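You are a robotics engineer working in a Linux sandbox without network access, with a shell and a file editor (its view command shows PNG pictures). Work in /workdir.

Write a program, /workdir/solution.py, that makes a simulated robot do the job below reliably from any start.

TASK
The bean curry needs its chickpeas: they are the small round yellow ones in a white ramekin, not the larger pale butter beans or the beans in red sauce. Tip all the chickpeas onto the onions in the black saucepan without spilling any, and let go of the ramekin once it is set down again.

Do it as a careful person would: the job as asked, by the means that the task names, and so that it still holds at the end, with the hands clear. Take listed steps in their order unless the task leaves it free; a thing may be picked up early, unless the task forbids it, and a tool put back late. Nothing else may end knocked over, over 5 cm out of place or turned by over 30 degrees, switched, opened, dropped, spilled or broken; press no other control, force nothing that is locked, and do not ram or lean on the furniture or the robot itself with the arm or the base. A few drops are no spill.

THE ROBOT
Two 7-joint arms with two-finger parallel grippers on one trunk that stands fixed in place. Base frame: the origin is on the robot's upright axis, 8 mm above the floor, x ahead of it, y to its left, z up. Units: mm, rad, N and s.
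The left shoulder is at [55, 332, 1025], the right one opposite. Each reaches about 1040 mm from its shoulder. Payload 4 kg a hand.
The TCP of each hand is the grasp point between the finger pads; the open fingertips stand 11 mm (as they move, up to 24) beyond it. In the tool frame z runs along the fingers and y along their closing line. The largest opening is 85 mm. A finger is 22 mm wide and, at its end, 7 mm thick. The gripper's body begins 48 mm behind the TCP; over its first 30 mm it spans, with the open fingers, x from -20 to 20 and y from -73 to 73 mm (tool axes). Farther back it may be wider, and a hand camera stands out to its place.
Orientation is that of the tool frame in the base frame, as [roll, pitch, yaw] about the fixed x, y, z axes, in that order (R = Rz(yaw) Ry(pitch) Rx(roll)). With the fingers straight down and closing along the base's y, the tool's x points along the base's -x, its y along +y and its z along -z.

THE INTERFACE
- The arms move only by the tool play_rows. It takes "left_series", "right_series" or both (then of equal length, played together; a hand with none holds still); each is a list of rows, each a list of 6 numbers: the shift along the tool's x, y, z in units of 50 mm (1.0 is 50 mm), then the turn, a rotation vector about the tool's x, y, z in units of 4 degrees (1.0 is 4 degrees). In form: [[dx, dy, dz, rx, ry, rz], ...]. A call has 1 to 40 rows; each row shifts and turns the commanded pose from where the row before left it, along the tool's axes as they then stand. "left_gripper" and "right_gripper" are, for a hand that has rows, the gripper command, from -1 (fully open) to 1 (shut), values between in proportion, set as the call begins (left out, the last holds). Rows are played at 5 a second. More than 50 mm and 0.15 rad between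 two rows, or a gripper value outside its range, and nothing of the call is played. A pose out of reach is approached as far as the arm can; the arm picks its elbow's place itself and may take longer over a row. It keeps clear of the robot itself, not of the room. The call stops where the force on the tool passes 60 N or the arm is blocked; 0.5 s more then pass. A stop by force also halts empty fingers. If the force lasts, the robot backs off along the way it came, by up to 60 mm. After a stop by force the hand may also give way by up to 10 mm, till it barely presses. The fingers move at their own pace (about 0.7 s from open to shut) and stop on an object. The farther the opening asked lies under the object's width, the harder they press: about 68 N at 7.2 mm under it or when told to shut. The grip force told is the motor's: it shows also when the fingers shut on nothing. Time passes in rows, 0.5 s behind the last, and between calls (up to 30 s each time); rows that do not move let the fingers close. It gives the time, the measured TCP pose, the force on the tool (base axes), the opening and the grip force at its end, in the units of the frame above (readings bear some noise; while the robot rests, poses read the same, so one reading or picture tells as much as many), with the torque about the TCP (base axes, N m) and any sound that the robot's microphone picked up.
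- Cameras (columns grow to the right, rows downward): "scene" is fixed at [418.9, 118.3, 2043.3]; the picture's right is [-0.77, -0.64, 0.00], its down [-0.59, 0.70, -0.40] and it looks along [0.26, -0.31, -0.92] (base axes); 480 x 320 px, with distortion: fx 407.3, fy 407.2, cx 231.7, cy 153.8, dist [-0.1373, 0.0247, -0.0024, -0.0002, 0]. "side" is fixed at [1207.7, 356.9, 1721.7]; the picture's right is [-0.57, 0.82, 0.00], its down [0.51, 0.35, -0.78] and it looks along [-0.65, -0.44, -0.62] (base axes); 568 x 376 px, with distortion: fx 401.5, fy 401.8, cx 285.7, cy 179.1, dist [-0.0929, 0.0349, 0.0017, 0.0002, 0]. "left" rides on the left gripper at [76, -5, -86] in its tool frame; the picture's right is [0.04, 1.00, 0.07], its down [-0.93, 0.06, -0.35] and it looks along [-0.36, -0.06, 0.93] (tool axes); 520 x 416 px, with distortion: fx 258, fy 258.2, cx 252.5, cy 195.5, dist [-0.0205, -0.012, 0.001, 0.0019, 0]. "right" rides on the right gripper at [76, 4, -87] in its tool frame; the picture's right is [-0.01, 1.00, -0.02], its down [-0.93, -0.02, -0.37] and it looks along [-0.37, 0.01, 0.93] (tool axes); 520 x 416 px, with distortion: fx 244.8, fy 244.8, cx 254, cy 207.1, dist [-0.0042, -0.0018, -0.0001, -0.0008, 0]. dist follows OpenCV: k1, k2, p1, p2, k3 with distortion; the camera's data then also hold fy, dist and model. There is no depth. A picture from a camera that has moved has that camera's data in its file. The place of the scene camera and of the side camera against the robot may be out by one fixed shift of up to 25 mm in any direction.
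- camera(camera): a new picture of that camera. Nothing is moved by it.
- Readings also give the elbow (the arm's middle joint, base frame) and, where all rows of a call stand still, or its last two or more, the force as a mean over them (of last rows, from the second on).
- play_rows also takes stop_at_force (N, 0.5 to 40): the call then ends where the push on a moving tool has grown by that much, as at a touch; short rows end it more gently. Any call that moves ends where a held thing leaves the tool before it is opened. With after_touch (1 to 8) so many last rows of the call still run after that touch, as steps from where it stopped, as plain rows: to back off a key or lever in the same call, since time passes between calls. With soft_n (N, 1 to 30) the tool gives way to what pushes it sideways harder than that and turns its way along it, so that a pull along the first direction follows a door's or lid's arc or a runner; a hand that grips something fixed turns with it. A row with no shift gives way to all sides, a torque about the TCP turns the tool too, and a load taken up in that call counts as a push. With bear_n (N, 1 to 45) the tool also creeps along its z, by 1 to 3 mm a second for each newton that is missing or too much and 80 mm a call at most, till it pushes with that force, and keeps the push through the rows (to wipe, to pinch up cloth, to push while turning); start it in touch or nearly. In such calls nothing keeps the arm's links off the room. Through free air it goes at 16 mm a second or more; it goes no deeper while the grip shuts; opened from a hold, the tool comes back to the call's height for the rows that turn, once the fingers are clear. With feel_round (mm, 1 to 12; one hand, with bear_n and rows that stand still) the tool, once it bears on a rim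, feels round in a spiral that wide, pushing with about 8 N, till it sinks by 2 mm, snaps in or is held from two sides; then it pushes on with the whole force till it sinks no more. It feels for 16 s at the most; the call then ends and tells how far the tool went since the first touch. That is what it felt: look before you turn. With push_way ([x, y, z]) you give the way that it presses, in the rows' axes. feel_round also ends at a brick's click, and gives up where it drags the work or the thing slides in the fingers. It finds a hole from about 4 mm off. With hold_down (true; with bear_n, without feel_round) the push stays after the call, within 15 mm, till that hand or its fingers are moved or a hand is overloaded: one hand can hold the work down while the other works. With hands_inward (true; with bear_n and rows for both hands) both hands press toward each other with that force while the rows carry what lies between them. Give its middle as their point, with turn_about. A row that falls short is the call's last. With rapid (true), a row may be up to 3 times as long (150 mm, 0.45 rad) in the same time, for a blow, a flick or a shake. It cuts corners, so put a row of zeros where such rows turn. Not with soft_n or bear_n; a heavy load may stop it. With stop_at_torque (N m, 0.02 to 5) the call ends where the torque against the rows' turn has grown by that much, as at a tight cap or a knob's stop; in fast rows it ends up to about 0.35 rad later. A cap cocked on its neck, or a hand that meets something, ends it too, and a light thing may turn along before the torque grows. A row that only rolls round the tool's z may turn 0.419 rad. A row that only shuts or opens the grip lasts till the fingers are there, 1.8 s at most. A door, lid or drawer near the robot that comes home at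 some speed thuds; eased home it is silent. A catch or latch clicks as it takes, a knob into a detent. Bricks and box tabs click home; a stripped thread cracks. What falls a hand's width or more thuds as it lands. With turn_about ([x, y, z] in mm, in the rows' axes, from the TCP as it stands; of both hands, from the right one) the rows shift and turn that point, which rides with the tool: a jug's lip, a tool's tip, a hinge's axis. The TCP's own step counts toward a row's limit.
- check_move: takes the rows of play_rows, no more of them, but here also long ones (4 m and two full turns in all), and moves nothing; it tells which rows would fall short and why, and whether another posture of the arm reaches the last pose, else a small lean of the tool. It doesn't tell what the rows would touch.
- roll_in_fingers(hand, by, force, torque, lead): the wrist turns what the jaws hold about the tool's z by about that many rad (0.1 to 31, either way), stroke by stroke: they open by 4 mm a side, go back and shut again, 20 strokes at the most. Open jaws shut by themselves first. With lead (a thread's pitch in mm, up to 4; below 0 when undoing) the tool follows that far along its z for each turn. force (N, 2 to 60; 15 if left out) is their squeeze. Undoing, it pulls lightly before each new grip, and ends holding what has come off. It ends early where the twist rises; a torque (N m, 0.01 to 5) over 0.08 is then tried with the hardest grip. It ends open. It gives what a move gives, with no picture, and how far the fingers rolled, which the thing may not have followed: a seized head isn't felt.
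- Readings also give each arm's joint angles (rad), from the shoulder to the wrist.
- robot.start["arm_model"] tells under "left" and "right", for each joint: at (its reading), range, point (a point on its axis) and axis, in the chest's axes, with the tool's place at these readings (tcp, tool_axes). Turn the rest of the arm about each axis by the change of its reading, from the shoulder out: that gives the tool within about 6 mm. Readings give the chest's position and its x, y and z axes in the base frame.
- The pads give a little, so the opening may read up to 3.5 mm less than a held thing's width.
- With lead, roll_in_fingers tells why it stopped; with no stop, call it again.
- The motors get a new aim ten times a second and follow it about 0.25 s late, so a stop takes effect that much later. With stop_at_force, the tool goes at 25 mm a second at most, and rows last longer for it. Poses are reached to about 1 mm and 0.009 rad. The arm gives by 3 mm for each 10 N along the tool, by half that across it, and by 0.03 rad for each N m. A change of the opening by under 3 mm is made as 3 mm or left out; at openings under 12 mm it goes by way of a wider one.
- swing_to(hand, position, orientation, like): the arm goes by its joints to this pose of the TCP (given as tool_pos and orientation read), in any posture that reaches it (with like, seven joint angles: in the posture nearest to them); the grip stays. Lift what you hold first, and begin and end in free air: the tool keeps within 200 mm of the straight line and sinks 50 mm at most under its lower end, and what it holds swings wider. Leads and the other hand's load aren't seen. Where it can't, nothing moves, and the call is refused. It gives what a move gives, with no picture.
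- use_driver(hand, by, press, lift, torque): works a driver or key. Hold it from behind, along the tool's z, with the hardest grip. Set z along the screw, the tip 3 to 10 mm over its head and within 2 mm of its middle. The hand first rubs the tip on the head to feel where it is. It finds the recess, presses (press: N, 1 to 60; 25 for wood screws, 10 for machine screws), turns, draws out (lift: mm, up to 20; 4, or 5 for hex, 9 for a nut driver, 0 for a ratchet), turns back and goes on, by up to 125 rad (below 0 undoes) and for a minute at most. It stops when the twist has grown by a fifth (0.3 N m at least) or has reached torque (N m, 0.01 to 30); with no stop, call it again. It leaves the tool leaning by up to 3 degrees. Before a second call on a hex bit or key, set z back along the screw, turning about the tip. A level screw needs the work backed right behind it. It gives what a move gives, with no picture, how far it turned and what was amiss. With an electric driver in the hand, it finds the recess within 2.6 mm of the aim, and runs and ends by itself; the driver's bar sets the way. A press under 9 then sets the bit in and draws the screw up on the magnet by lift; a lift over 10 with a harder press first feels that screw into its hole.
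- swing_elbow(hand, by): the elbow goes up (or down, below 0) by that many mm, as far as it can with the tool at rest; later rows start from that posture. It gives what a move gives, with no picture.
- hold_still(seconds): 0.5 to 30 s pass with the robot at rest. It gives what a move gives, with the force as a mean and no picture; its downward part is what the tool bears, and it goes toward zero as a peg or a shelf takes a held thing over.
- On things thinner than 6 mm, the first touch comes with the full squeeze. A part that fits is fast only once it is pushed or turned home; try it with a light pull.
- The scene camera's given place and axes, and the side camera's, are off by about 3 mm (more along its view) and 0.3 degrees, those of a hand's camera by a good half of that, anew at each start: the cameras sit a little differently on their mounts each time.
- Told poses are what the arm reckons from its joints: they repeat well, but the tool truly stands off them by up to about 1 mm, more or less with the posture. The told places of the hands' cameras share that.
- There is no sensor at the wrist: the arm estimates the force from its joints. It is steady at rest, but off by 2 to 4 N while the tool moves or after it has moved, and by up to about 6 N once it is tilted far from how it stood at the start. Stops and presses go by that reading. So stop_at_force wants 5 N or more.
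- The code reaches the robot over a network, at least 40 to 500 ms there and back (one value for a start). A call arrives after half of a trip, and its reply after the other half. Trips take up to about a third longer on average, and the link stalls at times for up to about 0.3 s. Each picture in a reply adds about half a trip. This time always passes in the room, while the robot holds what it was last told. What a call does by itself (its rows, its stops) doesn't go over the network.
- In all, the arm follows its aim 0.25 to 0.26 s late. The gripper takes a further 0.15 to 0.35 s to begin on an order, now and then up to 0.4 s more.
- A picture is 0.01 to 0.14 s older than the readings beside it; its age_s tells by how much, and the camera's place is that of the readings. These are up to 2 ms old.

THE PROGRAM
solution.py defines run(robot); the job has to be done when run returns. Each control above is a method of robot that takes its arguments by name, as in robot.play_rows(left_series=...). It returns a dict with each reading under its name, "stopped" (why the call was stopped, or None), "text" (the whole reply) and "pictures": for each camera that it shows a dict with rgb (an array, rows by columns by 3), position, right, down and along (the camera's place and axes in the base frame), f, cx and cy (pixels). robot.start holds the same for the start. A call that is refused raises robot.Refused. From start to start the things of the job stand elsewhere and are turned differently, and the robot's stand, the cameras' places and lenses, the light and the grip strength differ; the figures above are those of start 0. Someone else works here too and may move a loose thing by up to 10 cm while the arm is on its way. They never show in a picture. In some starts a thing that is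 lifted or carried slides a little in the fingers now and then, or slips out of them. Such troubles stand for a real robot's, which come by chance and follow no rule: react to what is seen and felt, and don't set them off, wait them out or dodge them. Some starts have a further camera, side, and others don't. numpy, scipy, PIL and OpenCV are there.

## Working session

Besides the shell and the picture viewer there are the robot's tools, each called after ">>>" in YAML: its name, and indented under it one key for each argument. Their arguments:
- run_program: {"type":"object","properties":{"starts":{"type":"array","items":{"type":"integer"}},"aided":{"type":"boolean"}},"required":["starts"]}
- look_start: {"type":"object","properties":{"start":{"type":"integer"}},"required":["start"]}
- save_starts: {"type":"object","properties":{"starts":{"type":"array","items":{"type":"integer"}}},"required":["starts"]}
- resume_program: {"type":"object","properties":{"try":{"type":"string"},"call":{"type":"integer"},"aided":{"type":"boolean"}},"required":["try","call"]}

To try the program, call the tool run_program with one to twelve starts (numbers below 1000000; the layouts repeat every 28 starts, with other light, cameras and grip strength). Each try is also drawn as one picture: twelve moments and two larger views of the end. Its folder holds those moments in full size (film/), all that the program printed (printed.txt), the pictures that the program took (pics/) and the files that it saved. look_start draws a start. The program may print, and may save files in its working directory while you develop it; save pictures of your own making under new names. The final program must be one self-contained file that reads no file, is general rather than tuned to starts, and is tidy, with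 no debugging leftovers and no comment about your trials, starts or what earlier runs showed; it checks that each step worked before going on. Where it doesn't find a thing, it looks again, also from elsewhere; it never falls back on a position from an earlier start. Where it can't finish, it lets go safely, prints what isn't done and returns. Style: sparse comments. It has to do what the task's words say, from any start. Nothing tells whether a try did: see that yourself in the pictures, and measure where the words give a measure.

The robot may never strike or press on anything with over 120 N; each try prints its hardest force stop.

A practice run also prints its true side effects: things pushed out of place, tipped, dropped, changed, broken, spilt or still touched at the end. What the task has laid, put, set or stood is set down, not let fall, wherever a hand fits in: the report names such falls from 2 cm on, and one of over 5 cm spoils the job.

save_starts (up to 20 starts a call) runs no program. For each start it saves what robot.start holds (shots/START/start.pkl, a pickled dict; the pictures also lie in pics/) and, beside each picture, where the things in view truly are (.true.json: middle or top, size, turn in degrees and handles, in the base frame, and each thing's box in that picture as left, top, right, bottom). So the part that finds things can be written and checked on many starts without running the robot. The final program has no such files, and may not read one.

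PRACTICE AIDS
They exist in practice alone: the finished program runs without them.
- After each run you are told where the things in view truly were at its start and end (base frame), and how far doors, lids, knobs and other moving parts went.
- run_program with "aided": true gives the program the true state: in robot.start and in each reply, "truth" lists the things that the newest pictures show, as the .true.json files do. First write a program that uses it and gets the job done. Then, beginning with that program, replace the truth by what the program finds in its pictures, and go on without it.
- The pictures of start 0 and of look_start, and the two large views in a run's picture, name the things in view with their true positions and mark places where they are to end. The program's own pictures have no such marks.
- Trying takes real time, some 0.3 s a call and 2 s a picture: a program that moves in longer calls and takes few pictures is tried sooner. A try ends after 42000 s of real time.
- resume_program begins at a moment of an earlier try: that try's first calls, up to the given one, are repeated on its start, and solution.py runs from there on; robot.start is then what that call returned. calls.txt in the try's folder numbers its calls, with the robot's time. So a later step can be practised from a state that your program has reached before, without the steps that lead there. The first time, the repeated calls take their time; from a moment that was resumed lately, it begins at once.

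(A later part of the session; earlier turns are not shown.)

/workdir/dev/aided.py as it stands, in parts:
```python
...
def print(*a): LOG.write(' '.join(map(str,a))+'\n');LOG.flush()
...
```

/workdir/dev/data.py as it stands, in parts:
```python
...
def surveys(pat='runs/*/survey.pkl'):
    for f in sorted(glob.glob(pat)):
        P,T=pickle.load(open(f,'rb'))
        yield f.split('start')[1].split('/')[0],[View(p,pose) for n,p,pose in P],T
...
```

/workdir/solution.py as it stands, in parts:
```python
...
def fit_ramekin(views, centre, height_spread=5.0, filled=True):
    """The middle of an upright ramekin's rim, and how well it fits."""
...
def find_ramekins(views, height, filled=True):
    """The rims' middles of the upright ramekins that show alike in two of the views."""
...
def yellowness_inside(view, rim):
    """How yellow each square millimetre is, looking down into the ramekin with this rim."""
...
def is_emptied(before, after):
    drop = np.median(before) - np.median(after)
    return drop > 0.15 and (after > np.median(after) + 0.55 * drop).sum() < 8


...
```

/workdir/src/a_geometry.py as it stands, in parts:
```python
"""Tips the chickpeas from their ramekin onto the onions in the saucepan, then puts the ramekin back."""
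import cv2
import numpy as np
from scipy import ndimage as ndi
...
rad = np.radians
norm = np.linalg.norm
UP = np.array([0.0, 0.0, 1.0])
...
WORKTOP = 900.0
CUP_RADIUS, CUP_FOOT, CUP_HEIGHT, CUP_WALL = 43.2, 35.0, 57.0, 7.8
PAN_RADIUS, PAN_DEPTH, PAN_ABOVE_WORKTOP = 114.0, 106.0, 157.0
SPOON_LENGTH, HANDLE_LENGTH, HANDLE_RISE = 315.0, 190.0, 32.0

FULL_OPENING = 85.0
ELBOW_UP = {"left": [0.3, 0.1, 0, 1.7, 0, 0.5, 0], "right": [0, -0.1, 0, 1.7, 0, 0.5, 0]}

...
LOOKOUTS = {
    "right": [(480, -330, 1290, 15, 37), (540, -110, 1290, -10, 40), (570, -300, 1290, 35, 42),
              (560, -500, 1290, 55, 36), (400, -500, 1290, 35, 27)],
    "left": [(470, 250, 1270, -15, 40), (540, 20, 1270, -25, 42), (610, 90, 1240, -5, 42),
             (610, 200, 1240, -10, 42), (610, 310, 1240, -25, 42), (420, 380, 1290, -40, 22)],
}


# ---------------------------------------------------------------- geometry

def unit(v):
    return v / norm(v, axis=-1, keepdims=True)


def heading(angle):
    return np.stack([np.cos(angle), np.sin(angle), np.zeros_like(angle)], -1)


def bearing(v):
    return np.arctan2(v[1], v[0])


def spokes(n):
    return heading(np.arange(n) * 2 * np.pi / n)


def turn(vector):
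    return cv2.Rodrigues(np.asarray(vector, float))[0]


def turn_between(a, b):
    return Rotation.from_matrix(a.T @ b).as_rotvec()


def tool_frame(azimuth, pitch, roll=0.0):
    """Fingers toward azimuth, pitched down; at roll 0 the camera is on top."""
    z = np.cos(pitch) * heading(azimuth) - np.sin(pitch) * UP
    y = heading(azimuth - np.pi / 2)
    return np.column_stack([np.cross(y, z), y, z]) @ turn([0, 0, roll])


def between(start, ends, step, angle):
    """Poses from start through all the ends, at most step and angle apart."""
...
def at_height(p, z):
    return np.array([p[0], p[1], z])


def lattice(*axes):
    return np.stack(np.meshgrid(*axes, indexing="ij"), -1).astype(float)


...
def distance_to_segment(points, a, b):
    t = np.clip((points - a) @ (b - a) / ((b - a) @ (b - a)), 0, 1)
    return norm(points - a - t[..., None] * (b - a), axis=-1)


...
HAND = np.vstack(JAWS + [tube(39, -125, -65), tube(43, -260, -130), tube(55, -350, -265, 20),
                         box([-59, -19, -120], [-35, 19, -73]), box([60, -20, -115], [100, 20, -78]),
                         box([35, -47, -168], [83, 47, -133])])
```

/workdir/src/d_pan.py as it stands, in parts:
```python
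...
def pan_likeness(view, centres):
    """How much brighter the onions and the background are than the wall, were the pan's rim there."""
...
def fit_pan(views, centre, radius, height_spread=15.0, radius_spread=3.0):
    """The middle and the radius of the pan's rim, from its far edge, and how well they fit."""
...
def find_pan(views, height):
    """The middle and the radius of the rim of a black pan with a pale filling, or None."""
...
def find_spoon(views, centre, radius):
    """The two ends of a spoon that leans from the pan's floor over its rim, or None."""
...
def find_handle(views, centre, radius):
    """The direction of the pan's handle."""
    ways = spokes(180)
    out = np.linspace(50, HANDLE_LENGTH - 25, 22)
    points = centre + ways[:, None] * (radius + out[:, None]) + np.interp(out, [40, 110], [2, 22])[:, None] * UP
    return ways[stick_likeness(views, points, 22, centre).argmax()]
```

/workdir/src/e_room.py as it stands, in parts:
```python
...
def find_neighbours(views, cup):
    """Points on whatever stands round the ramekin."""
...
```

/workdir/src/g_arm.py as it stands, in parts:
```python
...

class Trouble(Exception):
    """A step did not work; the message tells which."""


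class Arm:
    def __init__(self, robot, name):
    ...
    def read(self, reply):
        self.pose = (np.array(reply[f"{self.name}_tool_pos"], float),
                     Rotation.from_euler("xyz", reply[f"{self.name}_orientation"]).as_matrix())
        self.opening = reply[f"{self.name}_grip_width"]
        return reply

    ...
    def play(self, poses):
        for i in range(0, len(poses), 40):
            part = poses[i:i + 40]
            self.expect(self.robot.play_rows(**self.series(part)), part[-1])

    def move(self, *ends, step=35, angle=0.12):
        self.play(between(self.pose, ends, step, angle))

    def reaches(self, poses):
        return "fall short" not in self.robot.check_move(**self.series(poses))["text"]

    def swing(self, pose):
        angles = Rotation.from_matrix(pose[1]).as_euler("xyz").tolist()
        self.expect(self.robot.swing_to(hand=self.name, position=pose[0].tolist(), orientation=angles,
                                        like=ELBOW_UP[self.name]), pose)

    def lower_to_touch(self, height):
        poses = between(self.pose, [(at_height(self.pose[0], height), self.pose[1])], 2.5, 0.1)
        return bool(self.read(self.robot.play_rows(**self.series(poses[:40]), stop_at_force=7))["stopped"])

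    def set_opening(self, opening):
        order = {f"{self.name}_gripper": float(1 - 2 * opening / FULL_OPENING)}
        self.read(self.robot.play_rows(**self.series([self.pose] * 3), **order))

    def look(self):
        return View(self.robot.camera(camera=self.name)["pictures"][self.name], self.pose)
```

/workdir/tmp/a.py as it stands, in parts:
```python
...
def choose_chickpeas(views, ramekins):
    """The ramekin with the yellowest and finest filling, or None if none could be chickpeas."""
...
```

View /workdir/tmp/m.png

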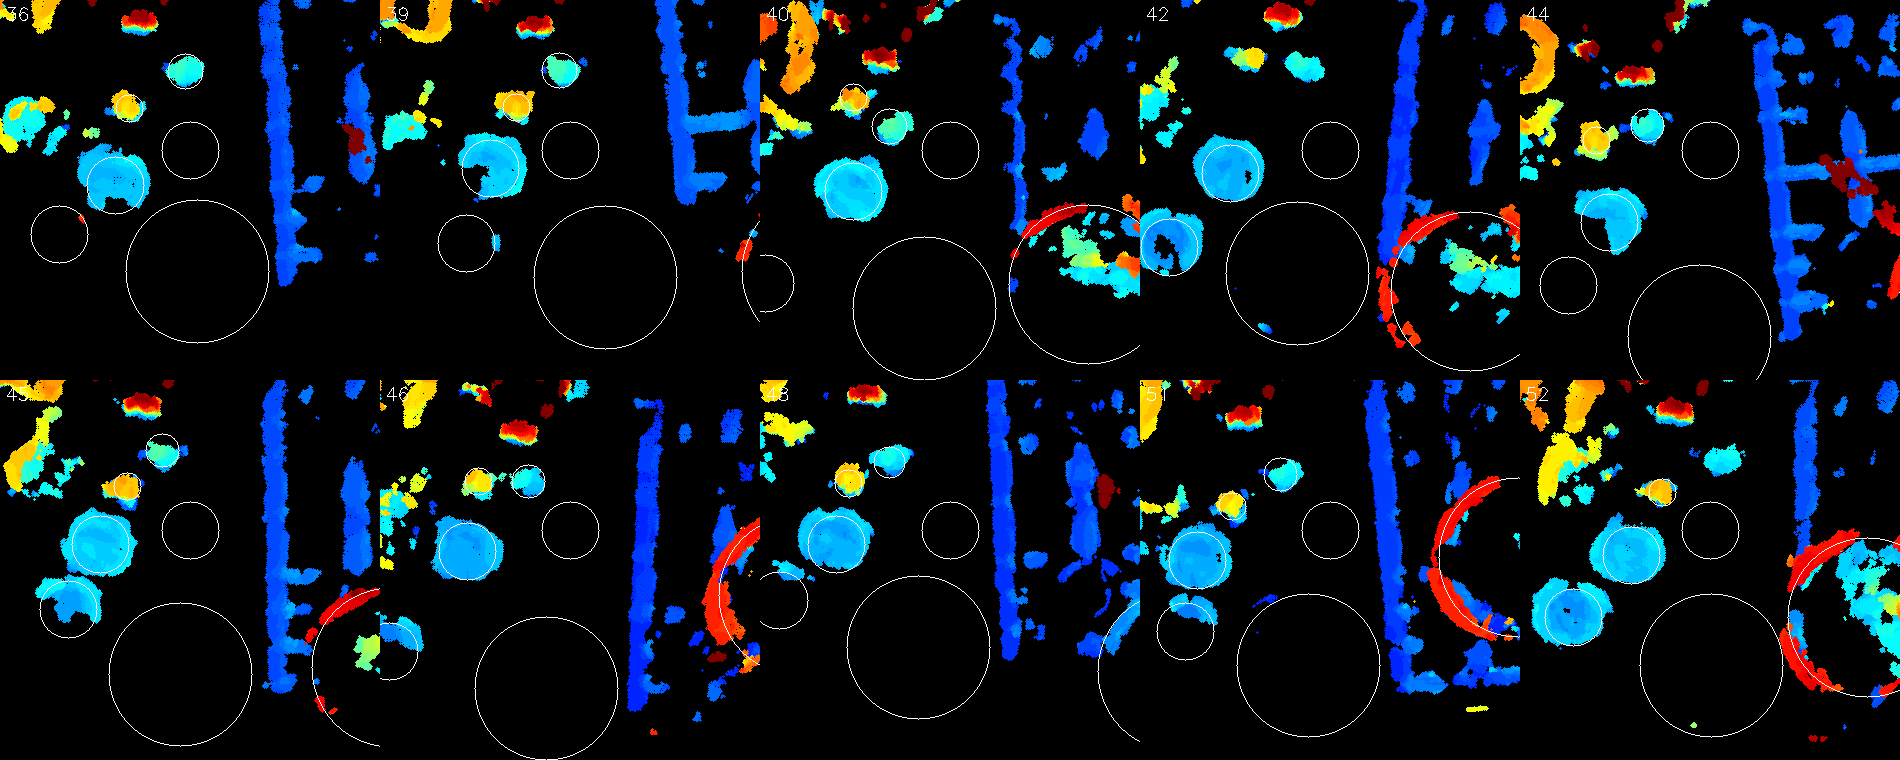

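```bash
cd /workdir && cat >> src/e_room.py <<'E'


class Relief:
    """A height map of points, grown by a margin."""
    CORNER, CELL, SHAPE = np.array([100, -900]), 3, (380, 600)

    def __init__(self, points, margin):
        heights = np.zeros(self.SHAPE, np.float32)
        np.maximum.at(heights, self.cells(points), points[:, 2])
        steps = self.CELL * np.arange(-(margin // self.CELL), margin // self.CELL + 1)
        ball = margin ** 2 - (lattice(steps, steps) ** 2).sum(-1)
        self.heights = ndi.grey_dilation(heights, footprint=ball >= 0, structure=np.sqrt(ball.clip(0)))

    def cells(self, points):
        return tuple(np.rint((points[..., k] - self.CORNER[k]) / self.CELL).astype(int).clip(0, self.SHAPE[k] - 1)
                     for k in (0, 1))

    def lift_needed(self, points):
        return (self.heights[self.cells(points)] - points[..., 2]).max(-1)


def strip(a, b, half_width):
    across = np.arange(-half_width, half_width + 1, 2)[:, None, None] * unit(np.cross(b - a, UP))
    return (np.linspace(a, b, int(norm(b - a) / 2)) + across).reshape(-1, 3)


class Scene:
    """What the views show: the chickpea ramekin (cup), the saucepan and what is in the way."""

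    def __init__(self, views):
        ramekins = find_ramekins(views, WORKTOP + CUP_HEIGHT)
        self.cup = need(choose_chickpeas(views, ramekins), "the chickpeas")
        self.pan, self.radius = need(find_pan(views, self.cup[2] + PAN_ABOVE_CUP), "the saucepan")
        self.spoon = need(find_spoon(views, self.pan, self.radius), "the spoon in the saucepan")
        self.neighbours = find_neighbours(views, self.cup)
        self.travel_height = self.pan[2] + 135
        handle = np.outer([self.radius, self.radius + HANDLE_LENGTH], find_handle(views, self.pan, self.radius))
        self.obstacles = np.vstack([self.pan + (self.radius + r) * spokes(360) for r in (-3, 0, 3)]
                                   + [strip(*(self.pan + handle + HANDLE_RISE * UP), 18)]
                                   + [strip(*self.spoon, 10) + 13 * UP]
                                   + [c + CUP_RADIUS * spokes(120) for c in ramekins if c is not self.cup])
E
cat > src/f_plan.py <<'E'


# ---------------------------------------------------------------- planning

def ramekin_in_hand(slide, lean):
    """The held ramekin's surface in the tool frame."""
    rings = [((1 - t) * CUP_RADIUS + t * CUP_FOOT) * spokes(24) - t * CUP_HEIGHT * UP for t in np.linspace(0, 1, 6)]
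    return (np.vstack(rings) + RIM_FROM_GRIP) @ tool_frame(0.0, GRIP_PITCH - lean) + [slide, 0, 0]


class Grasp:
    """The poses for taking the ramekin across its middle from one direction."""

    def __init__(self, cup, azimuth, travel_height):
        self.cup, self.azimuth, self.travel_height = cup, azimuth, travel_height
        self.frame = tool_frame(azimuth, GRIP_PITCH)

    def pose(self, back=0, up=0):
        return self.cup - turn(self.azimuth * UP) @ RIM_FROM_GRIP - back * self.frame[:, 2] + up * UP, self.frame

    def approach(self):
        return [(at_height(self.pose(110)[0], self.travel_height), self.frame), self.pose(110, 20), self.pose(65)]

    def lifted(self):
        return at_height(self.pose(15)[0], self.travel_height), tool_frame(self.azimuth, CARRY_PITCH)

    def path(self):
        return self.approach() + [self.pose(), self.pose(up=40), self.lifted()]


def best_grasp(scene, arm, guards):
    """The cost and the grasp that keeps farthest from other things, of those in reach; or None."""
    natural = bearing(scene.cup - arm.shoulder)
    options = []
    for aside in rad(np.arange(-65, 66, 5)):
        grasp = Grasp(scene.cup, natural + aside, scene.travel_height)
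        swept = np.vstack([HAND @ grasp.frame.T + grasp.pose(back)[0] for back in range(0, 111, 22)])
        cost = 10 * aside ** 2 + sum(price for relief, price in guards if relief.lift_needed(swept) > 0)
        if cost < COLLISION_COST:
            options.append((cost, grasp))
    options.sort(key=lambda option: option[0])
    return next((option for option in options[:10] if arm.reaches(option[1].path())), None)


def pour_frame(azimuth, pitch, side, tilt):
    """The tool frame that tilts the held ramekin this far by rolling it to one side."""
    cosine = (np.cos(tilt) - np.sin(GRIP_PITCH) * np.sin(pitch)) / (np.cos(GRIP_PITCH) * np.cos(pitch))
    return tool_frame(azimuth, pitch, side * np.arccos(np.clip(cosine, -1, 1)))


def pour_options(scene, arm, relief):
    """Costs and poses of pours that keep the lip low, over the middle of the pan and away from the spoon."""
    body = np.vstack([HAND, ramekin_in_hand(0, 0), ramekin_in_hand(10, rad(15))])
    rim, axis = np.array([RIM_FROM_GRIP, UP]) @ tool_frame(0.0, GRIP_PITCH)
    spots = lattice(np.arange(-60, 61, 15), np.arange(-60, 61, 15), [0]).reshape(-1, 3)
    spots = scene.pan + spots[norm(spots, axis=1) < 62]
    for aside, pitch, side in product(rad([0, -12, 12, -25, 25, -40, 40]), rad([15, 20]), (1, -1)):
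        azimuth = bearing(scene.pan - arm.shoulder) + aside
        frames = np.array([pour_frame(azimuth, pitch, side, tilt) for tilt in TILTS])
        flowing = pour_frame(azimuth, pitch, side, FLOW_TILT)
        mouth = flowing @ axis
        lip = flowing @ rim + CUP_RADIUS * unit(mouth * mouth[2] - UP)
        places = (spots - lip) * [1, 1, 0]
        heights = np.maximum([relief.lift_needed(places[:, None] + body @ f.T) for f in frames], scene.pan[2] + 30)
        paths = places + ndi.maximum_filter1d(heights, 3, axis=0)[..., None] * UP
        stretch = norm(paths - WRIST_LENGTH * frames[:, None, :, 2] - arm.shoulder, axis=-1)
        stream = spots[:, None, :2] + np.outer([0, 35, 50], unit(mouth[:2]))
        to_spoon = distance_to_segment(stream, scene.spoon[0][:2], scene.spoon[1][:2]).min(1)
        fall = heights[np.abs(TILTS - FLOW_TILT) < rad(25)].mean(0) + lip[2] - scene.pan[2]
        cost = (0.6 * fall + norm(stream[:, 1] - scene.pan[:2], axis=1) ** 2 / 50 + (55 - to_spoon).clip(0)
                + 15 * abs(aside) + (stretch.max(0) - 680).clip(0) + (400 - stretch.min(0)).clip(0))
        best = cost.argmin()
        above = at_height(places[best], scene.travel_height), tool_frame(azimuth, CARRY_PITCH)
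        yield cost[best], [above] + list(zip(paths[:, best], frames))


def make_plan(scene, arms):
    """The arm, the grasp and the pour that together cost least and are in reach."""
    guards = [(Relief(scene.obstacles, margin), price)
              for margin, price in ((3, COLLISION_COST), (8, 40), (14, 20), (22, 8), (32, 4))]
    guards += [(Relief(scene.neighbours, margin), price) for margin, price in ((1, 25), (9, 8))]
    relief = Relief(scene.obstacles, 15)
    options = []
    for arm in arms:
        found = best_grasp(scene, arm, guards)
        if found:
            options += [(found[0] + cost, arm, found[1], pour) for cost, pour in pour_options(scene, arm, relief)]
    options.sort(key=lambda option: option[0])
    for _, arm, grasp, pour in options:
        farther = pour[-1][0], pour[-1][1] @ turn(0.5 * turn_between(pour[-2][1], pour[-1][1]))
        if arm.reaches(grasp.path() + pour + [farther]):
            return arm, grasp, pour
    raise Trouble("no clear way to take the ramekin and tip it is in reach")
E
cat >> src/d_pan.py <<'E'


def pan_has_moved(view, centre, radius):
    """Whether the pan fits this view clearly better at another place."""
    plane = centre + lattice(np.arange(-140, 141, 10), np.arange(-140, 141, 10), [0]).reshape(-1, 3)
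    guesses = centre, plane[pan_likeness(view, plane).argmax()]
    (here, _, here_share), (there, _, there_share) = [fit_pan([view], c, radius, 0.1, 0.1) for c in guesses]
    if there_share > max(0.45, here_share + 0.15):
        return norm(there - centre) > 18
    return here_share > 0.45 and norm(here - centre) > 18
E
cat > src/h_job.py <<'E'


# ---------------------------------------------------------------- the job

def lookout(place, change):
    x, y, z, azimuth, pitch = np.add(place, change, dtype=float)
    return np.array([x, y, z]), tool_frame(rad(azimuth), rad(pitch))


class Job:
    def __init__(self, robot):
        self.arms = [Arm(robot, name) for name in LOOKOUTS]
        self.scene = self.arm = self.grasp = self.tipping = None
        self.holding = self.poured = False

    def survey(self, change):
        for arm in self.arms:
            arm.move((at_height(arm.pose[0], LOOKOUTS[arm.name][0][2] - 20) - 25 * arm.pose[1][:, 2], arm.pose[1]))
        views = []
        for arm in self.arms:
            arm.swing(lookout(LOOKOUTS[arm.name][0], change))
        for arm in self.arms:
            views.append(arm.look())
            for place in LOOKOUTS[arm.name][1:]:
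                arm.move(lookout(place, change))
                views.append(arm.look())
        self.scene = Scene(views)
        self.arm, self.grasp, self.tipping = make_plan(self.scene, self.arms)

    def pick_up(self):
        arm, grasp = self.arm, self.grasp
        views = []
        for stage in range(3):
            arm.move(grasp.approach()[stage])
            views.append(arm.look())
            centre, share = fit_ramekin(views[-1:], grasp.cup)
            if share < 0.5 or norm(centre - self.scene.cup) > 18:
                raise Trouble("the ramekin was not where it had been seen")
            grasp.cup, _ = fit_ramekin(views, centre)
        arm.move(grasp.pose(), step=8)
        arm.set_opening(0)
        self.check_grip()
        arm.play(between(arm.pose, [grasp.pose(up=40)], 8, 0.1) + between(grasp.pose(up=40), [grasp.lifted()], 22, 0.1))
        self.check_grip()

    def check_grip(self):
        self.holding = self.arm.grips()
        if not self.holding:
            raise Trouble("the ramekin was not in the hand")

    def look_inside(self):
        position, frame = self.arm.pose
        return yellowness_inside(self.arm.look(), position + frame @ (RIM_FROM_GRIP @ tool_frame(0.0, GRIP_PITCH)))

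    def pour(self):
        arm, (above, *tipping) = self.arm, self.tipping
        arm.move(above, step=24, angle=0.07)
        self.check_grip()
        other = next(a for a in self.arms if a is not arm)
        if pan_has_moved(other.look(), self.scene.pan, self.scene.radius):
            raise Trouble("the saucepan was not where it had been seen")
        full = self.look_inside()
        highest = max(p[2] for p, _ in tipping) + 8
        for shakes in (0, 2, 4):
            arm.play(between(arm.pose, tipping[:4], 18, 0.08))
            self.check_grip()
            arm.play(between(arm.pose, tipping[4:], 15, 0.042)
                     + between(tipping[-1], tipping[-2:] * shakes, 15, 0.14) + tipping[-1:] * 5)
            self.check_grip()
            arm.move(*[(at_height(p, highest), frame) for p, frame in tipping[-2::-3]], above, angle=0.14)
            self.check_grip()
            if is_emptied(full, self.look_inside()):
                self.poured = True
                return
        raise Trouble("some chickpeas stayed in the ramekin")

    def set_down(self):
        arm, grasp = self.arm, self.grasp
        if norm((arm.pose[0] - grasp.pose()[0])[:2]) > 40:
            level = at_height(arm.pose[0], grasp.travel_height), tool_frame(bearing(arm.pose[1][:, 2]), CARRY_PITCH)
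            arm.move(level, grasp.lifted(), grasp.pose(up=60), step=32)
        arm.move(grasp.pose(up=18), step=14)
        self.check_grip()
        height = grasp.pose()[0][2]
        for _ in range(3):
            if arm.lower_to_touch(height - 25) and arm.pose[0][2] < height + 10:
                self.let_go()
                return
        raise Trouble("the ramekin did not come to rest on the worktop")

    def let_go(self):
        # In steps, so that a ramekin that has slid askew settles gently.
        for opening in np.arange(self.arm.opening + 4, FULL_OPENING - 3, 4):
            self.arm.set_opening(opening)
        self.arm.set_opening(FULL_OPENING)
        self.holding = False

    def withdraw(self):
        """Takes the open hand away and returns what it sees on its way."""
        arm, grasp = self.arm, self.grasp
        views = []
        if arm.opening < FULL_OPENING - 2:
            arm.set_opening(FULL_OPENING)
        if norm(arm.pose[0] - grasp.pose()[0]) < 60:
            arm.move((arm.pose[0] - 80 * arm.pose[1][:, 2], arm.pose[1]), step=12)
            views.append(arm.look())
        arm.move((at_height(arm.pose[0], grasp.travel_height), arm.pose[1]), lookout(LOOKOUTS[arm.name][-1], 0))
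        return views

    def attempt(self, change):
        self.survey(change)
        self.pick_up()
        self.pour()
        self.set_down()

    def recover(self, failures):
        """Puts down what the hand holds and takes the hand away; returns what it sees on its way."""
        for _ in range(3):
            try:
                if self.holding and self.arm.grips():
                    self.set_down()
                self.holding = False
                return self.withdraw() if self.arm else []
            except failures as reason:
                print(f"While clearing the hand, {reason}.")
                if self.holding and norm(self.arm.pose[0] - self.grasp.pose()[0]) < 30:
                    self.let_go()
        return []


def run(robot):
    job = Job(robot)
    failures = (Trouble, robot.Refused)
    for change in LOOKOUT_CHANGES:
        try:
            job.attempt(change)
        except failures as reason:
            print(f"A step failed: {reason}.")
        views = job.recover(failures)
        if job.poured or job.holding:
            break
    if not job.poured:
        print("Not done: the chickpeas are not all in the saucepan.")
    if job.holding:
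        print("Not done: the ramekin could not be set down.")
    elif job.poured and fit_ramekin(views, job.grasp.cup, filled=False)[1] < 0.4:
        print("Not done: the chickpeas are poured, but the ramekin is not seen upright in its place.")
    elif job.poured:
        print("Done: the chickpeas are in the saucepan and the ramekin is back in its place.")
E
python - <<'E'
s=open('src/g_arm.py').read()
s=s.replace('''class Trouble(Exception):
    """A step did not work; the message tells which."""


''','')
s=s.replace('''    def look(self):''','''    def grips(self):
        return 1.6 * CUP_FOOT < self.opening < FULL_OPENING - 1

    def look(self):''')
open('src/g_arm.py','w').write(s)
s=open('src/a_geometry.py').read()
s=s.replace("import cv2\n","from itertools import product\n\nimport cv2\n")
s=s.replace("PAN_ABOVE_WORKTOP = 114.0, 106.0, 157.0","PAN_ABOVE_CUP = 114.0, 106.0, 98.0")
s=s.replace("FULL_OPENING = 85.0\n",'''FULL_OPENING, WRIST_LENGTH = 85.0, 310.0
GRIP_PITCH, CARRY_PITCH = rad(35), rad(22)
RIM_FROM_GRIP = np.array([7.0, 0.0, 19.5])
TILTS, FLOW_TILT = rad(np.arange(20, 121, 10)), rad(80)
COLLISION_COST = 1000
''')
s=s.replace('''(420, 380, 1290, -40, 22)],
}
''','''(420, 380, 1290, -40, 22)],
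}
LOOKOUT_CHANGES = [(0, 0, 0, 0, 0), (-30, 30, 0, 5, 2), (10, -35, -10, -5, -2), (-70, 0, 20, 0, 5), (0, 50, 0, 12, 0)]


class Trouble(Exception):
    """A step did not work; the message tells which."""


def need(found, what):
    if found is None:
        raise Trouble(f"{what} could not be found")
    return found
''')
open('src/a_geometry.py','w').write(s)
E
cat > dev/wrap.py <<'E'


import pickle,time,builtins
_run=run
class Spy:
    def __init__(s,robot): s.r=robot;s.start=robot.start;s.Refused=robot.Refused;s.log=open('log.txt','w');s.pics=[];s.T={};s.pose={}
    def __getattr__(s,name):
        def call(**kw):
            t0=time.process_time();r=getattr(s.r,name)(**kw)
            for t in r.get('truth',[]):
                n=t['name']
                if n in s.T and norm(np.subtract(t['centre'],s.T[n]['centre']))>2.5 and n!='chickpea ramekin': print('MOVED',n,s.T[n]['centre'],t['centre'],file=s.log)
                s.T[n]=t
            h=kw.get('hand') or kw.get('camera') or ('left' if 'left_series' in kw else 'right')
            if name=='camera': s.pics.append((h,r['pictures'][h],s.pose[h],dict(s.T)));print('camera',h,len(s.pics)-1,file=s.log)
            elif name=='check_move': print('check',h,len(kw[h+'_series']),r['text'][:150],file=s.log)
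            else:
                s.pose[h]=(np.array(r[h+'_tool_pos']),Rotation.from_euler('xyz',r[h+'_orientation']).as_matrix());c=s.T.get('chickpea ramekin')
                print(name[:5],h,len(kw.get(h+'_series',[])),'t',r['time'],r[h+'_tool_pos'],'w',r[h+'_grip_width'],'F',r[h+'_force'],'q',np.round(r[h+'_joint angles'],1).tolist(),r['stopped'] or '',
                      *((( (c['centre']-s.pose[h][0])@s.pose[h][1]).round().tolist(),c['tilt']) if c else ()),file=s.log)
            s.log.flush();return r
        return call
def run(robot):
    spy=Spy(robot);np.set_printoptions(precision=2,suppress=True,linewidth=200);G=globals()
    def watch(name,fmt):
        f=G[name]
        def g(*a,**k):
            r=f(*a,**k);m=fmt(r,*a,**k)
            if m: print(name.upper(),*m,file=spy.log)
            return r
        G[name]=g
    watch('make_plan',lambda r,sc,arms:(r[0].name,'az',np.degrees(r[1].azimuth).round(),'pour az',np.degrees(bearing(r[2][0][1][:,2])).round(),r[2][-1][0]-sc.pan,'cup',sc.cup,'pan',sc.pan,round(sc.radius,1)))
    watch('fit_ramekin',lambda r,v,*a,**k:(len(v),*r) if len(spy.pics)>11 and v and norm(v[-1].origin-spy.pics[-1][1]['position'])<1 and spy.pics[-1][2][0][0]>480 else None)
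    watch('fit_pan',lambda r,v,*a:(len(v),r[0],round(r[1],1),round(r[2],2)))
    watch('is_emptied',lambda r,a,b:(r,np.array([np.median(a),np.median(b),b.max()])))
    try: _run(spy)
    finally: spy.log.close();pickle.dump(spy.pics,open('pics.pkl','wb'))
E
cat src/[a-h]_*.py dev/wrap.py > solution.py && python -c "import solution" && wc -l solution.py
```

```text
835 solution.py
```

>>> run_program:
  starts: [59,64,65]
  aided: true

```text
start 59: the program ran to its end; ended at 111 s after 53 calls; force stops 0; side effects: none; picture: runs/007_start59/film.png
truly, at the start (base frame, mm): chickpea ramekin middle [873.0, 69.0, 932.0], turned 64.0 degrees; black saucepan middle [747.0, -268.0, 1019.0], turned -167.0 degrees; small glass bowl middle [649.0, 281.0, 921.0], turned -58.0 degrees; wooden spoon middle [767.0, -253.0, 1035.0], turned -29.0 degrees; small burner cap middle [739.0, -411.0, 927.0], turned -91.0 degrees; small burner crown middle [739.0, -411.0, 918.0], turned -91.0 degrees; kitchen scale tare button middle [489.0, 706.0, 922.0], slid to -0.0 (shut 0.0, open 2.0); dishwasher start button middle [391.0, 600.0, 774.0], slid to -0.0 (shut 0.0, open 2.0); baked bean ramekin middle [774.0, 308.0, 932.0], turned -78.0 degrees
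truly, at the end (base frame, mm): chickpea ramekin middle [872.0, 69.0, 932.0], turned 64.0 degrees; black saucepan middle [747.0, -268.0, 1019.0], turned -167.0 degrees; small glass bowl middle [649.0, 281.0, 921.0], turned -58.0 degrees
truly, parts that move: kitchen scale tare button slides from 0 (shut) to 2 (open) mm: -0 at the start, -0 to -0 on the way, -0 at the end; dishwasher start button slides from 0 (shut) to 2 (open) mm: -0 at the start, -0 to -0 on the way, -0 at the end; front right ring knob turns from 0 (shut) to 160 (open) degrees: 0 at the start, 0 to 0 on the way, 0 at the end; front left ring knob turns from 0 (shut) to 160 (open) degrees: 0 at the start, 0 to 0 on the way, 0 at the end; pepper mill head turns from 0 (shut) to 360 (open) degrees: -0 at the start, -0 to -0 on the way, -0 at the end; kettle lid turns from 0 (shut) to 82 (open) degrees: -0 at the start, -0 to -0 on the way, -0 at the end; back right ring knob turns from 0 (shut) to 160 (open) degrees: 0 at the start, 0 to 0 on the way, 0 at the end; back left ring knob turns from 0 (shut) to 160 (open) degrees: 0 at the start, 0 to 0 on the way, 0 at the end
A step failed: the right arm fell short.
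A step failed: the right arm fell short.
Done: the chickpeas are in the saucepan and the ramekin is back in its place.

start 64: the program ran to its end; ended at 233 s after 104 calls; force stops 0; side effects: none; picture: runs/007_start64/film.png
truly, at the start (base frame, mm): chickpea ramekin middle [772.0, 158.0, 929.0], turned -113.0 degrees; black saucepan middle [657.0, -199.0, 1016.0], turned 41.0 degrees; small glass bowl middle [507.0, 298.0, 918.0], turned -98.0 degrees; wooden spoon middle [646.0, -222.0, 1032.0], turned 179.0 degrees; baked bean ramekin middle [651.0, 345.0, 929.0], turned -27.0 degrees; white side plate middle [598.0, 147.0, 909.0], turned -87.0 degrees; butter bean ramekin middle [722.0, 264.0, 929.0], turned -89.0 degrees; front right ring knob middle [693.0, -491.0, 917.0], turned to 0.0 degrees (shut 0.0, open 160.0); large burner cap middle [674.0, -94.0, 925.0], turned 44.0 degrees; large burner crown middle [674.0, -94.0, 915.0], turned -87.0 degrees
truly, at the end (base frame, mm): chickpea ramekin middle [772.0, 161.0, 929.0], turned -113.0 degrees; black saucepan middle [657.0, -199.0, 1016.0], turned 41.0 degrees; small glass bowl middle [507.0, 298.0, 918.0], turned -98.0 degrees; baked bean ramekin middle [651.0, 345.0, 929.0], turned -27.0 degrees
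truly, parts that move: front right ring knob turns from 0 (shut) to 160 (open) degrees: 0 at the start, 0 to 0 on the way, 0 at the end; pepper mill head turns from 0 (shut) to 360 (open) degrees: -0 at the start, -0 to -0 on the way, -0 at the end; kettle lid turns from 0 (shut) to 82 (open) degrees: -0 at the start, -0 to -0 on the way, -0 at the end; front left ring knob turns from 0 (shut) to 160 (open) degrees: 0 at the start, 0 to 0 on the way, 0 at the end; back left ring knob turns from 0 (shut) to 160 (open) degrees: 0 at the start, 0 to 0 on the way, 0 at the end; back right ring knob turns from 0 (shut) to 160 (open) degrees: 0 at the start, 0 to 0 on the way, 0 at the end; cutlery drawer slides from 0 (shut) to 380 (open) mm: 0 at the start, 0 to 0 on the way, 0 at the end; utensil drawer slides from 0 (shut) to 380 (open) mm: 0 at the start, 0 to 0 on the way, 0 at the end
A step failed: the right arm fell short.
A step failed: the right arm fell short.
A step failed: the right arm fell short.
A step failed: the right arm fell short.
Done: the chickpeas are in the saucepan and the ramekin is back in its place.

start 65: the program ran to its end; ended at 124 s after 61 calls; force stops 0; side effects: none; picture: runs/007_start65/film.png
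truly, at the start (base frame, mm): chickpea ramekin middle [846.0, 15.0, 926.0], turned 171.0 degrees; black saucepan middle [677.0, -252.0, 1013.0], turned -77.0 degrees; small glass bowl middle [580.0, 284.0, 915.0], turned -115.0 degrees; wooden spoon middle [662.0, -232.0, 1029.0], turned 60.0 degrees; small burner cap middle [638.0, -416.0, 921.0], turned -94.0 degrees; small burner crown middle [638.0, -416.0, 912.0], turned -94.0 degrees; large burner crown middle [655.0, -162.0, 912.0], turned -94.0 degrees; front right ring knob middle [626.0, -558.0, 915.0], turned to 0.0 degrees (shut 0.0, open 160.0); baked bean ramekin middle [716.0, 296.0, 926.0], turned -91.0 degrees; white side plate middle [609.0, 86.0, 906.0], turned -94.0 degrees; front left ring knob middle [685.0, -562.0, 915.0], turned to 0.0 degrees (shut 0.0, open 160.0); narrow pan support middle [754.0, -413.0, 920.0], turned -94.0 degrees
truly, at the end (base frame, mm): chickpea ramekin middle [845.0, 15.0, 926.0], turned 171.0 degrees; black saucepan middle [677.0, -252.0, 1013.0], turned -77.0 degrees; small glass bowl middle [580.0, 284.0, 915.0], turned -115.0 degrees; wooden spoon middle [662.0, -232.0, 1029.0], turned 60.0 degrees; small burner cap middle [638.0, -416.0, 921.0], turned -94.0 degrees; small burner crown middle [638.0, -416.0, 912.0], turned -94.0 degrees
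truly, parts that move: front right ring knob turns from 0 (shut) to 160 (open) degrees: 0 at the start, 0 to 0 on the way, 0 at the end; front left ring knob turns from 0 (shut) to 160 (open) degrees: 0 at the start, 0 to 0 on the way, 0 at the end; back left ring knob turns from 0 (shut) to 160 (open) degrees: 0 at the start, 0 to 0 on the way, 0 at the end; pepper mill head turns from 0 (shut) to 360 (open) degrees: -0 at the start, -0 to -0 on the way, -0 at the end; kettle lid turns from 0 (shut) to 82 (open) degrees: -0 at the start, -0 to -0 on the way, -0 at the end; kettle switch turns from 0 (shut) to 14 (open) degrees: 0 at the start, 0 to 0 on the way, 0 at the end; cutlery drawer slides from 0 (shut) to 380 (open) mm: 0 at the start, 0 to 0 on the way, 0 at the end
A step failed: the right arm fell short.
A step failed: the right arm fell short.
A step failed: the right arm fell short.
A step failed: the right arm fell short.
Done: the chickpeas are in the saucepan and the ramekin is back in its place.
```

```bash
cd /workdir && cut -c1-190 runs/007_start59/log.txt; grep -v camera runs/007_start65/log.txt | head -24 | cut -c1-150
```

```text
play_ right 5 t 2.2 [374.2, -335.4, 1278.8] w 85.1 F [-1.4, -0.6, -0.3] q [2.0, -0.2, 1.8, 1.0, 0.2, 2.1, 3.0]  [-498.0, 404.0, 348.0] 0
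play_ right 1 t 2.9 [372.9, -336.3, 1282.8] w 85.1 F [0.3, -1.3, 0.0] q [2.1, -0.1, 1.9, 1.0, 0.1, 2.1, 3.1]  [-497.0, 403.0, 358.0] 0
play_ right 1 t 3.7 [372.4, -335.8, 1284.4] w 85.1 F [0.2, -2.6, -0.3] q [2.0, -0.1, 1.9, 1.0, 0.1, 2.1, 3.1]  [-495.0, 405.0, 360.0] 0
play_ left 5 t 6.2 [373.5, 335.3, 1274.5] w 85.1 F [0.6, 0.7, 0.2] q [-2.4, -0.1, -2.1, 1.0, -0.2, 2.1, -2.9]  [-499.0, -265.0, 344.0] 0
swing right 0 t 14.3 [489.9, -365.3, 1279.6] w 85.1 F [0.0, 1.2, 0.8] q [0.2, -0.3, 0.4, 1.8, -0.3, 0.8, 0.5]  [-23.0, -363.0, 569.0] 0
swing left 0 t 24.3 [480.1, 214.6, 1260.2] w 85.1 F [0.7, 1.6, 0.1] q [-0.0, -0.3, -0.1, 1.8, -0.3, 0.8, 0.4]  [-1.0, 2.0, 532.0] 0
camera right 0
play_ right 7 t 27.1 [549.6, -144.0, 1281.2] w 85.1 F [0.7, -0.2, 0.4] q [-0.0, 0.2, -1.0, 1.4, 1.0, 1.3, -1.3]  [-118.0, -287.0, 419.0] 0
camera right 1
play_ right 7 t 30.2 [579.6, -335.8, 1280.2] w 85.1 F [0.0, 0.9, 0.5] q [-0.5, 0.1, -0.2, 1.4, -0.7, 1.1, 1.0]  [26.0, -204.0, 573.0] 0
camera right 2
play_ right 6 t 32.0 [569.4, -534.5, 1280.2] w 85.1 F [-2.2, 0.8, -1.3] q [-0.9, 0.6, -0.1, 0.8, -1.0, 1.8, 1.4]  [80.0, -156.0, 740.0] 0
camera right 3
play_ right 5 t 33.9 [410.0, -535.5, 1279.7] w 85.1 F [-0.7, -0.6, -1.0] q [-1.3, 0.1, 0.0, 1.6, -1.1, 1.7, 1.8]  [-19.0, -292.0, 784.0] 0
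camera right 4
camera left 5
play_ left 7 t 36.0 [549.2, -15.5, 1258.7] w 85.1 F [0.0, 2.2, -0.3] q [0.2, 0.2, -0.6, 1.4, 0.3, 0.8, -0.3]  [-97.0, -235.0, 392.0] 0
camera left 6
play_ left 3 t 37.3 [619.4, 55.6, 1230.2] w 85.1 F [0.1, 1.4, 0.2] q [0.3, 0.2, -0.4, 1.4, 0.7, 0.8, -0.8]  [-71.0, -59.0, 381.0] 0
camera left 7
play_ left 4 t 38.7 [619.3, 164.8, 1231.0] w 85.1 F [0.9, 1.4, -0.7] q [-0.1, 0.1, -0.4, 1.5, 0.2, 0.7, -0.2]  [-56.0, 29.0, 399.0] 0
camera left 8
play_ left 4 t 40.5 [620.7, 275.3, 1230.1] w 85.1 F [0.5, 2.0, -0.1] q [-0.9, 0.2, -0.9, 1.5, -0.4, 0.8, 0.8]  [-19.0, 53.0, 438.0] 0
camera left 9
play_ left 6 t 42.7 [429.9, 344.8, 1279.9] w 85.1 F [1.9, 2.0, 1.2] q [-1.6, -0.1, -0.6, 1.8, -1.2, 1.7, 1.8]  [-154.0, -119.0, 596.0] 0
camera left 10
FIT_PAN 8 [ 839.27 -245.28 1056.15] 114.3 0.97
check right 6 every row is in reach
check left 6 every row is in reach
check right 19 every row is in reach
MAKE_PLAN right az 26.0 pour az 31.0 [ 51.67 -17.55  78.64] cup [874.92  70.18 961.67] pan [ 839.27 -245.28 1056.15] 114.3
play_ right 20 t 57.4 [789.5, 24.9, 1190.4] w 85.1 F [-0.4, -0.4, -0.1] q [0.4, 0.6, -0.1, 1.0, 0.1, 0.6, -0.0]  [-158.0, -3.0, 226.0] 0
camera right 11
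FIT_RAMEKIN 1 [875.66  72.05 958.1 ] 1.0
FIT_RAMEKIN 1 [876.27  72.37 956.68] 1.0
play_ right 5 t 59.8 [789.1, 31.2, 1020.5] w 85.1 F [-1.0, -0.4, -0.5] q [0.5, 0.7, -0.0, 1.3, 0.1, 0.1, -0.1]  [-20.0, 2.0, 126.0] 0
camera right 12
FIT_RAMEKIN 1 [875.16  71.26 959.22] 1.0
FIT_RAMEKIN 2 [875.34  71.46 959.06] 1.0
play_ right 2 t 61.0 [821.1, 44.8, 977.1] w 85.1 F [-1.3, 0.5, -0.4] q [0.4, 0.9, -0.0, 1.2, 0.1, 0.1, -0.1]  [-4.0, 1.0, 73.0] 0
camera right 13
FIT_RAMEKIN 1 [875.72  71.61 958.72] 1.0
FIT_RAMEKIN 3 [875.61  71.57 958.85] 1.0
play_ right 9 t 63.5 [869.4, 69.3, 938.8] w 85.1 F [-1.5, 1.3, 0.1] q [0.4, 1.0, -0.0, 0.9, 0.1, 0.2, -0.1]  [-4.0, 2.0, 6.0] 0
play_ right 3 t 65.0 [869.6, 68.8, 939.9] w 79.6 F [-1.5, 1.7, 1.2] q [0.4, 1.0, -0.0, 0.9, 0.1, 0.2, -0.1]  [-4.0, 0.0, 7.0] 0
play_ right 15 t 68.8 [858.5, 62.2, 1190.7] w 79.6 F [-1.2, -0.5, -2.8] q [0.4, 0.8, -0.0, 0.9, 0.1, 0.3, -0.1]  [-4.0, 0.0, 7.0] 13
play_ right 14 t 72.2 [891.7, -262.2, 1191.0] w 79.6 F [-0.6, 0.0, -2.3] q [-0.5, 0.9, -0.9, 0.9, 0.0, 0.5, 0.7]  [-5.0, 0.0, 7.0] 13
camera left 14
FIT_PAN 1 [ 840.01 -246.44 1056.15] 114.3 0.98
FIT_PAN 1 [ 694.79 -343.3  1056.15] 114.3 0.24
camera right 15
play_ right 16 t 76.1 [890.3, -263.1, 1089.0] w 79.6 F [0.2, -0.3, -3.5] q [-0.6, 1.1, -1.2, 1.2, 0.4, 0.3, 1.5]  [-4.0, -0.0, 7.0] 50
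play_ right 40 t 84.7 [892.0, -263.0, 1135.8] w 79.6 F [-0.8, 0.0, -2.2] q [-0.6, 1.1, -1.4, 1.1, 1.0, 0.4, 2.6]  [-2.0, -0.0, 7.0] 113
play_ right 11 t 87.4 [890.9, -262.1, 1134.8] w 79.6 F [-2.0, -1.3, -1.5] q [-0.6, 1.2, -1.5, 1.1, 1.0, 0.5, 2.8]  [-2.0, -1.0, 7.0] 120
play_ right 21 t 92.2 [890.6, -262.8, 1190.7] w 79.6 F [-1.6, -0.3, -1.1] q [-0.5, 0.9, -0.9, 0.9, 0.1, 0.5, 0.7]  [-5.0, -0.0, 8.0] 13
camera right 16
IS_EMPTIED True [1.37 0.28 0.34]
play_ right 19 t 96.6 [872.3, 69.2, 1001.3] w 79.6 F [-0.6, 0.9, -2.5] q [0.4, 1.0, -0.1, 0.9, 0.1, 0.3, -0.1]  [-5.0, 0.0, 7.0] 1
play_ right 4 t 98.2 [868.7, 68.0, 957.3] w 79.6 F [-0.3, 0.4, -1.3] q [0.4, 1.0, -0.1, 0.9, 0.1, 0.3, -0.1]  [-5.0, 1.0, 8.0] 0
play_ right 18 t 101.3 [869.6, 68.7, 939.9] w 79.6 F [-1.3, -0.2, 0.4] q [0.4, 1.0, -0.0, 1.0, 0.1, 0.2, -0.1] stopped in row 13 (right hand): the force on the tool changed by as much as was
play_ right 3 t 102.8 [868.9, 68.0, 939.9] w 85.1 F [-1.0, 0.4, -0.9] q [0.4, 1.0, -0.0, 0.9, 0.1, 0.2, -0.1]  [-5.0, 0.0, 7.0] 0
play_ right 7 t 104.8 [810.1, 39.4, 985.2] w 85.1 F [0.9, -1.0, -1.7] q [0.4, 0.8, -0.0, 1.2, 0.1, 0.1, -0.1]  [-4.0, 1.0, 87.0] 0
camera right 17
play_ right 26 t 110.8 [399.8, -500.1, 1288.7] w 85.1 F [-0.7, 0.7, -1.9] q [-1.2, 0.1, 0.0, 1.5, -1.1, 1.8, 1.7]  [0.0, -197.0, 797.0] 0
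FIT_RAMEKIN 1 [875.24  72.27 959.09] 1.0
play_ right 5 t 2.5 [373.7, -335.4, 1276.1] w 85.3 F [0.0, 0.4, 0.6] q [-2.5, -0.1, -2.2, 1.0, -0.1, 2.1, -2.9]  [-471.0, 352.0, 350.0] 0
play_ right 1 t 3.6 [373.7, -335.6, 1278.1] w 85.3 F [-1.2, 1.5, -0.4] q [-2.6, -0.1, -2.4, 1.0, -0.1, 2.1, -3.0]  [-471.0, 353.0, 352.0] 0
play_ right 1 t 4.7 [373.7, -335.2, 1279.9] w 85.3 F [-0.1, -0.6, 0.4] q [-2.9, -0.1, -2.7, 1.0, -0.0, 2.1, -3.0]  [-471.0, 352.0, 354.0] 0
play_ right 1 t 5.8 [373.7, -335.8, 1282.0] w 85.3 F [-1.1, -1.6, 1.0] q [-3.0, -0.1, -2.9, 1.0, -0.0, 2.1, -3.0]  [-469.0, 352.0, 359.0] 0
play_ right 1 t 6.7 [373.7, -335.4, 1283.2] w 85.3 F [-0.9, -1.0, 0.0] q [-3.0, -0.1, -2.9, 1.0, -0.0, 2.1, -3.0]  [-469.0, 351.0, 360.0] 0
play_ left 5 t 9.3 [373.7, 335.6, 1275.0] w 85.3 F [1.9, 0.4, -1.1] q [-2.4, -0.1, -2.1, 1.0, -0.1, 2.0, -2.9]  [-472.0, -318.0, 352.0] 0
swing right 0 t 20.3 [479.6, -279.9, 1289.8] w 85.3 F [-1.7, -0.1, -1.5] q [0.6, -0.3, 0.6, 1.7, -0.2, 0.9, 0.5]  [-14.0, -97.0, 587.0] 0
swing left 0 t 29.4 [470.1, 300.3, 1269.4] w 85.3 F [0.7, -1.3, 1.4] q [0.0, -0.3, -0.0, 1.8, 0.0, 0.8, -0.0]  [-13.0, 265.0, 520.0] 0
play_ right 7 t 32.6 [540.2, -60.6, 1291.2] w 85.3 F [-2.3, 0.2, -0.2] q [0.5, 0.1, -0.4, 1.3, 0.7, 1.1, -0.9]  [-83.0, -64.0, 471.0] 0
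play_ right 7 t 36.6 [570.8, -248.7, 1288.9] w 85.3 F [-2.1, -1.6, -1.2] q [-0.3, 0.1, -0.0, 1.3, -0.7, 1.3, 1.1]  [-13.0, 22.0, 526.0] 0
play_ right 6 t 38.7 [559.3, -449.5, 1290.4] w 85.3 F [-2.4, 1.1, -2.9] q [-0.7, 0.6, 0.0, 0.7, -1.0, 2.0, 1.5]  [26.0, 78.0, 651.0] 0
play_ right 5 t 40.8 [399.1, -451.4, 1290.2] w 85.3 F [-3.5, -0.6, -3.9] q [-1.1, 0.1, 0.1, 1.5, -1.1, 1.9, 1.8]  [-35.0, 13.0, 741.0] 0
play_ left 7 t 43.4 [539.5, 69.2, 1270.0] w 85.3 F [0.9, 0.6, 3.2] q [0.1, 0.1, -0.6, 1.4, 0.5, 1.0, -0.6]  [-46.0, -15.0, 461.0] 0
play_ left 3 t 44.9 [610.6, 140.3, 1241.1] w 85.3 F [1.7, -0.9, 2.1] q [0.2, 0.2, -0.5, 1.4, 0.8, 1.1, -1.0]  [-89.0, 154.0, 373.0] 0
play_ left 4 t 47.3 [610.4, 248.9, 1237.8] w 85.3 F [0.3, -0.5, 1.9] q [-0.1, 0.1, -0.4, 1.5, 0.4, 0.8, -0.5]  [-79.0, 242.0, 378.0] 0
play_ left 4 t 50.0 [609.5, 361.5, 1240.2] w 85.3 F [-0.9, -2.3, 2.7] q [-0.9, 0.1, -0.7, 1.5, -0.4, 0.8, 0.6]  [-29.0, 285.0, 439.0] 0
play_ left 6 t 52.3 [420.1, 430.9, 1290.3] w 85.3 F [-0.4, 0.4, 2.6] q [-1.2, -0.1, -0.1, 1.8, -1.2, 1.6, 1.7]  [-125.0, 168.0, 666.0] 0
FIT_PAN 6 [ 657.94 -162.89 1050.65] 113.5 0.99
check right 6 right hand would fall short: row 1, 2, 3, 4, 5, 6 (row 1: joint 4 at its end (1 is at the shoulder); short by 64.0 mm and 0.14 rad; no c
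check right 6 right hand would fall short: row 1, 2, 3, 4, 5, 6 (row 1: joint 4 at its end (1 is at the shoulder); short by 83.0 mm and 0.192 rad; no 
check right 6 right hand would fall short: row 1 (row 1: joint 4 at its end (1 is at the shoulder); short by 6.0 mm and 0.017 rad; another posture of 
check right 6 right hand would fall short: row 1, 2, 6 (row 1: joint 4 at its end (1 is at the shoulder); short by 25.0 mm and 0.052 rad; no clear pos
check right 6 right hand would fall short: row 1, 2, 4, 5, 6 (row 1: joint 4 at its end (1 is at the shoulder); short by 45.0 mm and 0.105 rad; no cle
check right 6 every row is in reach
```

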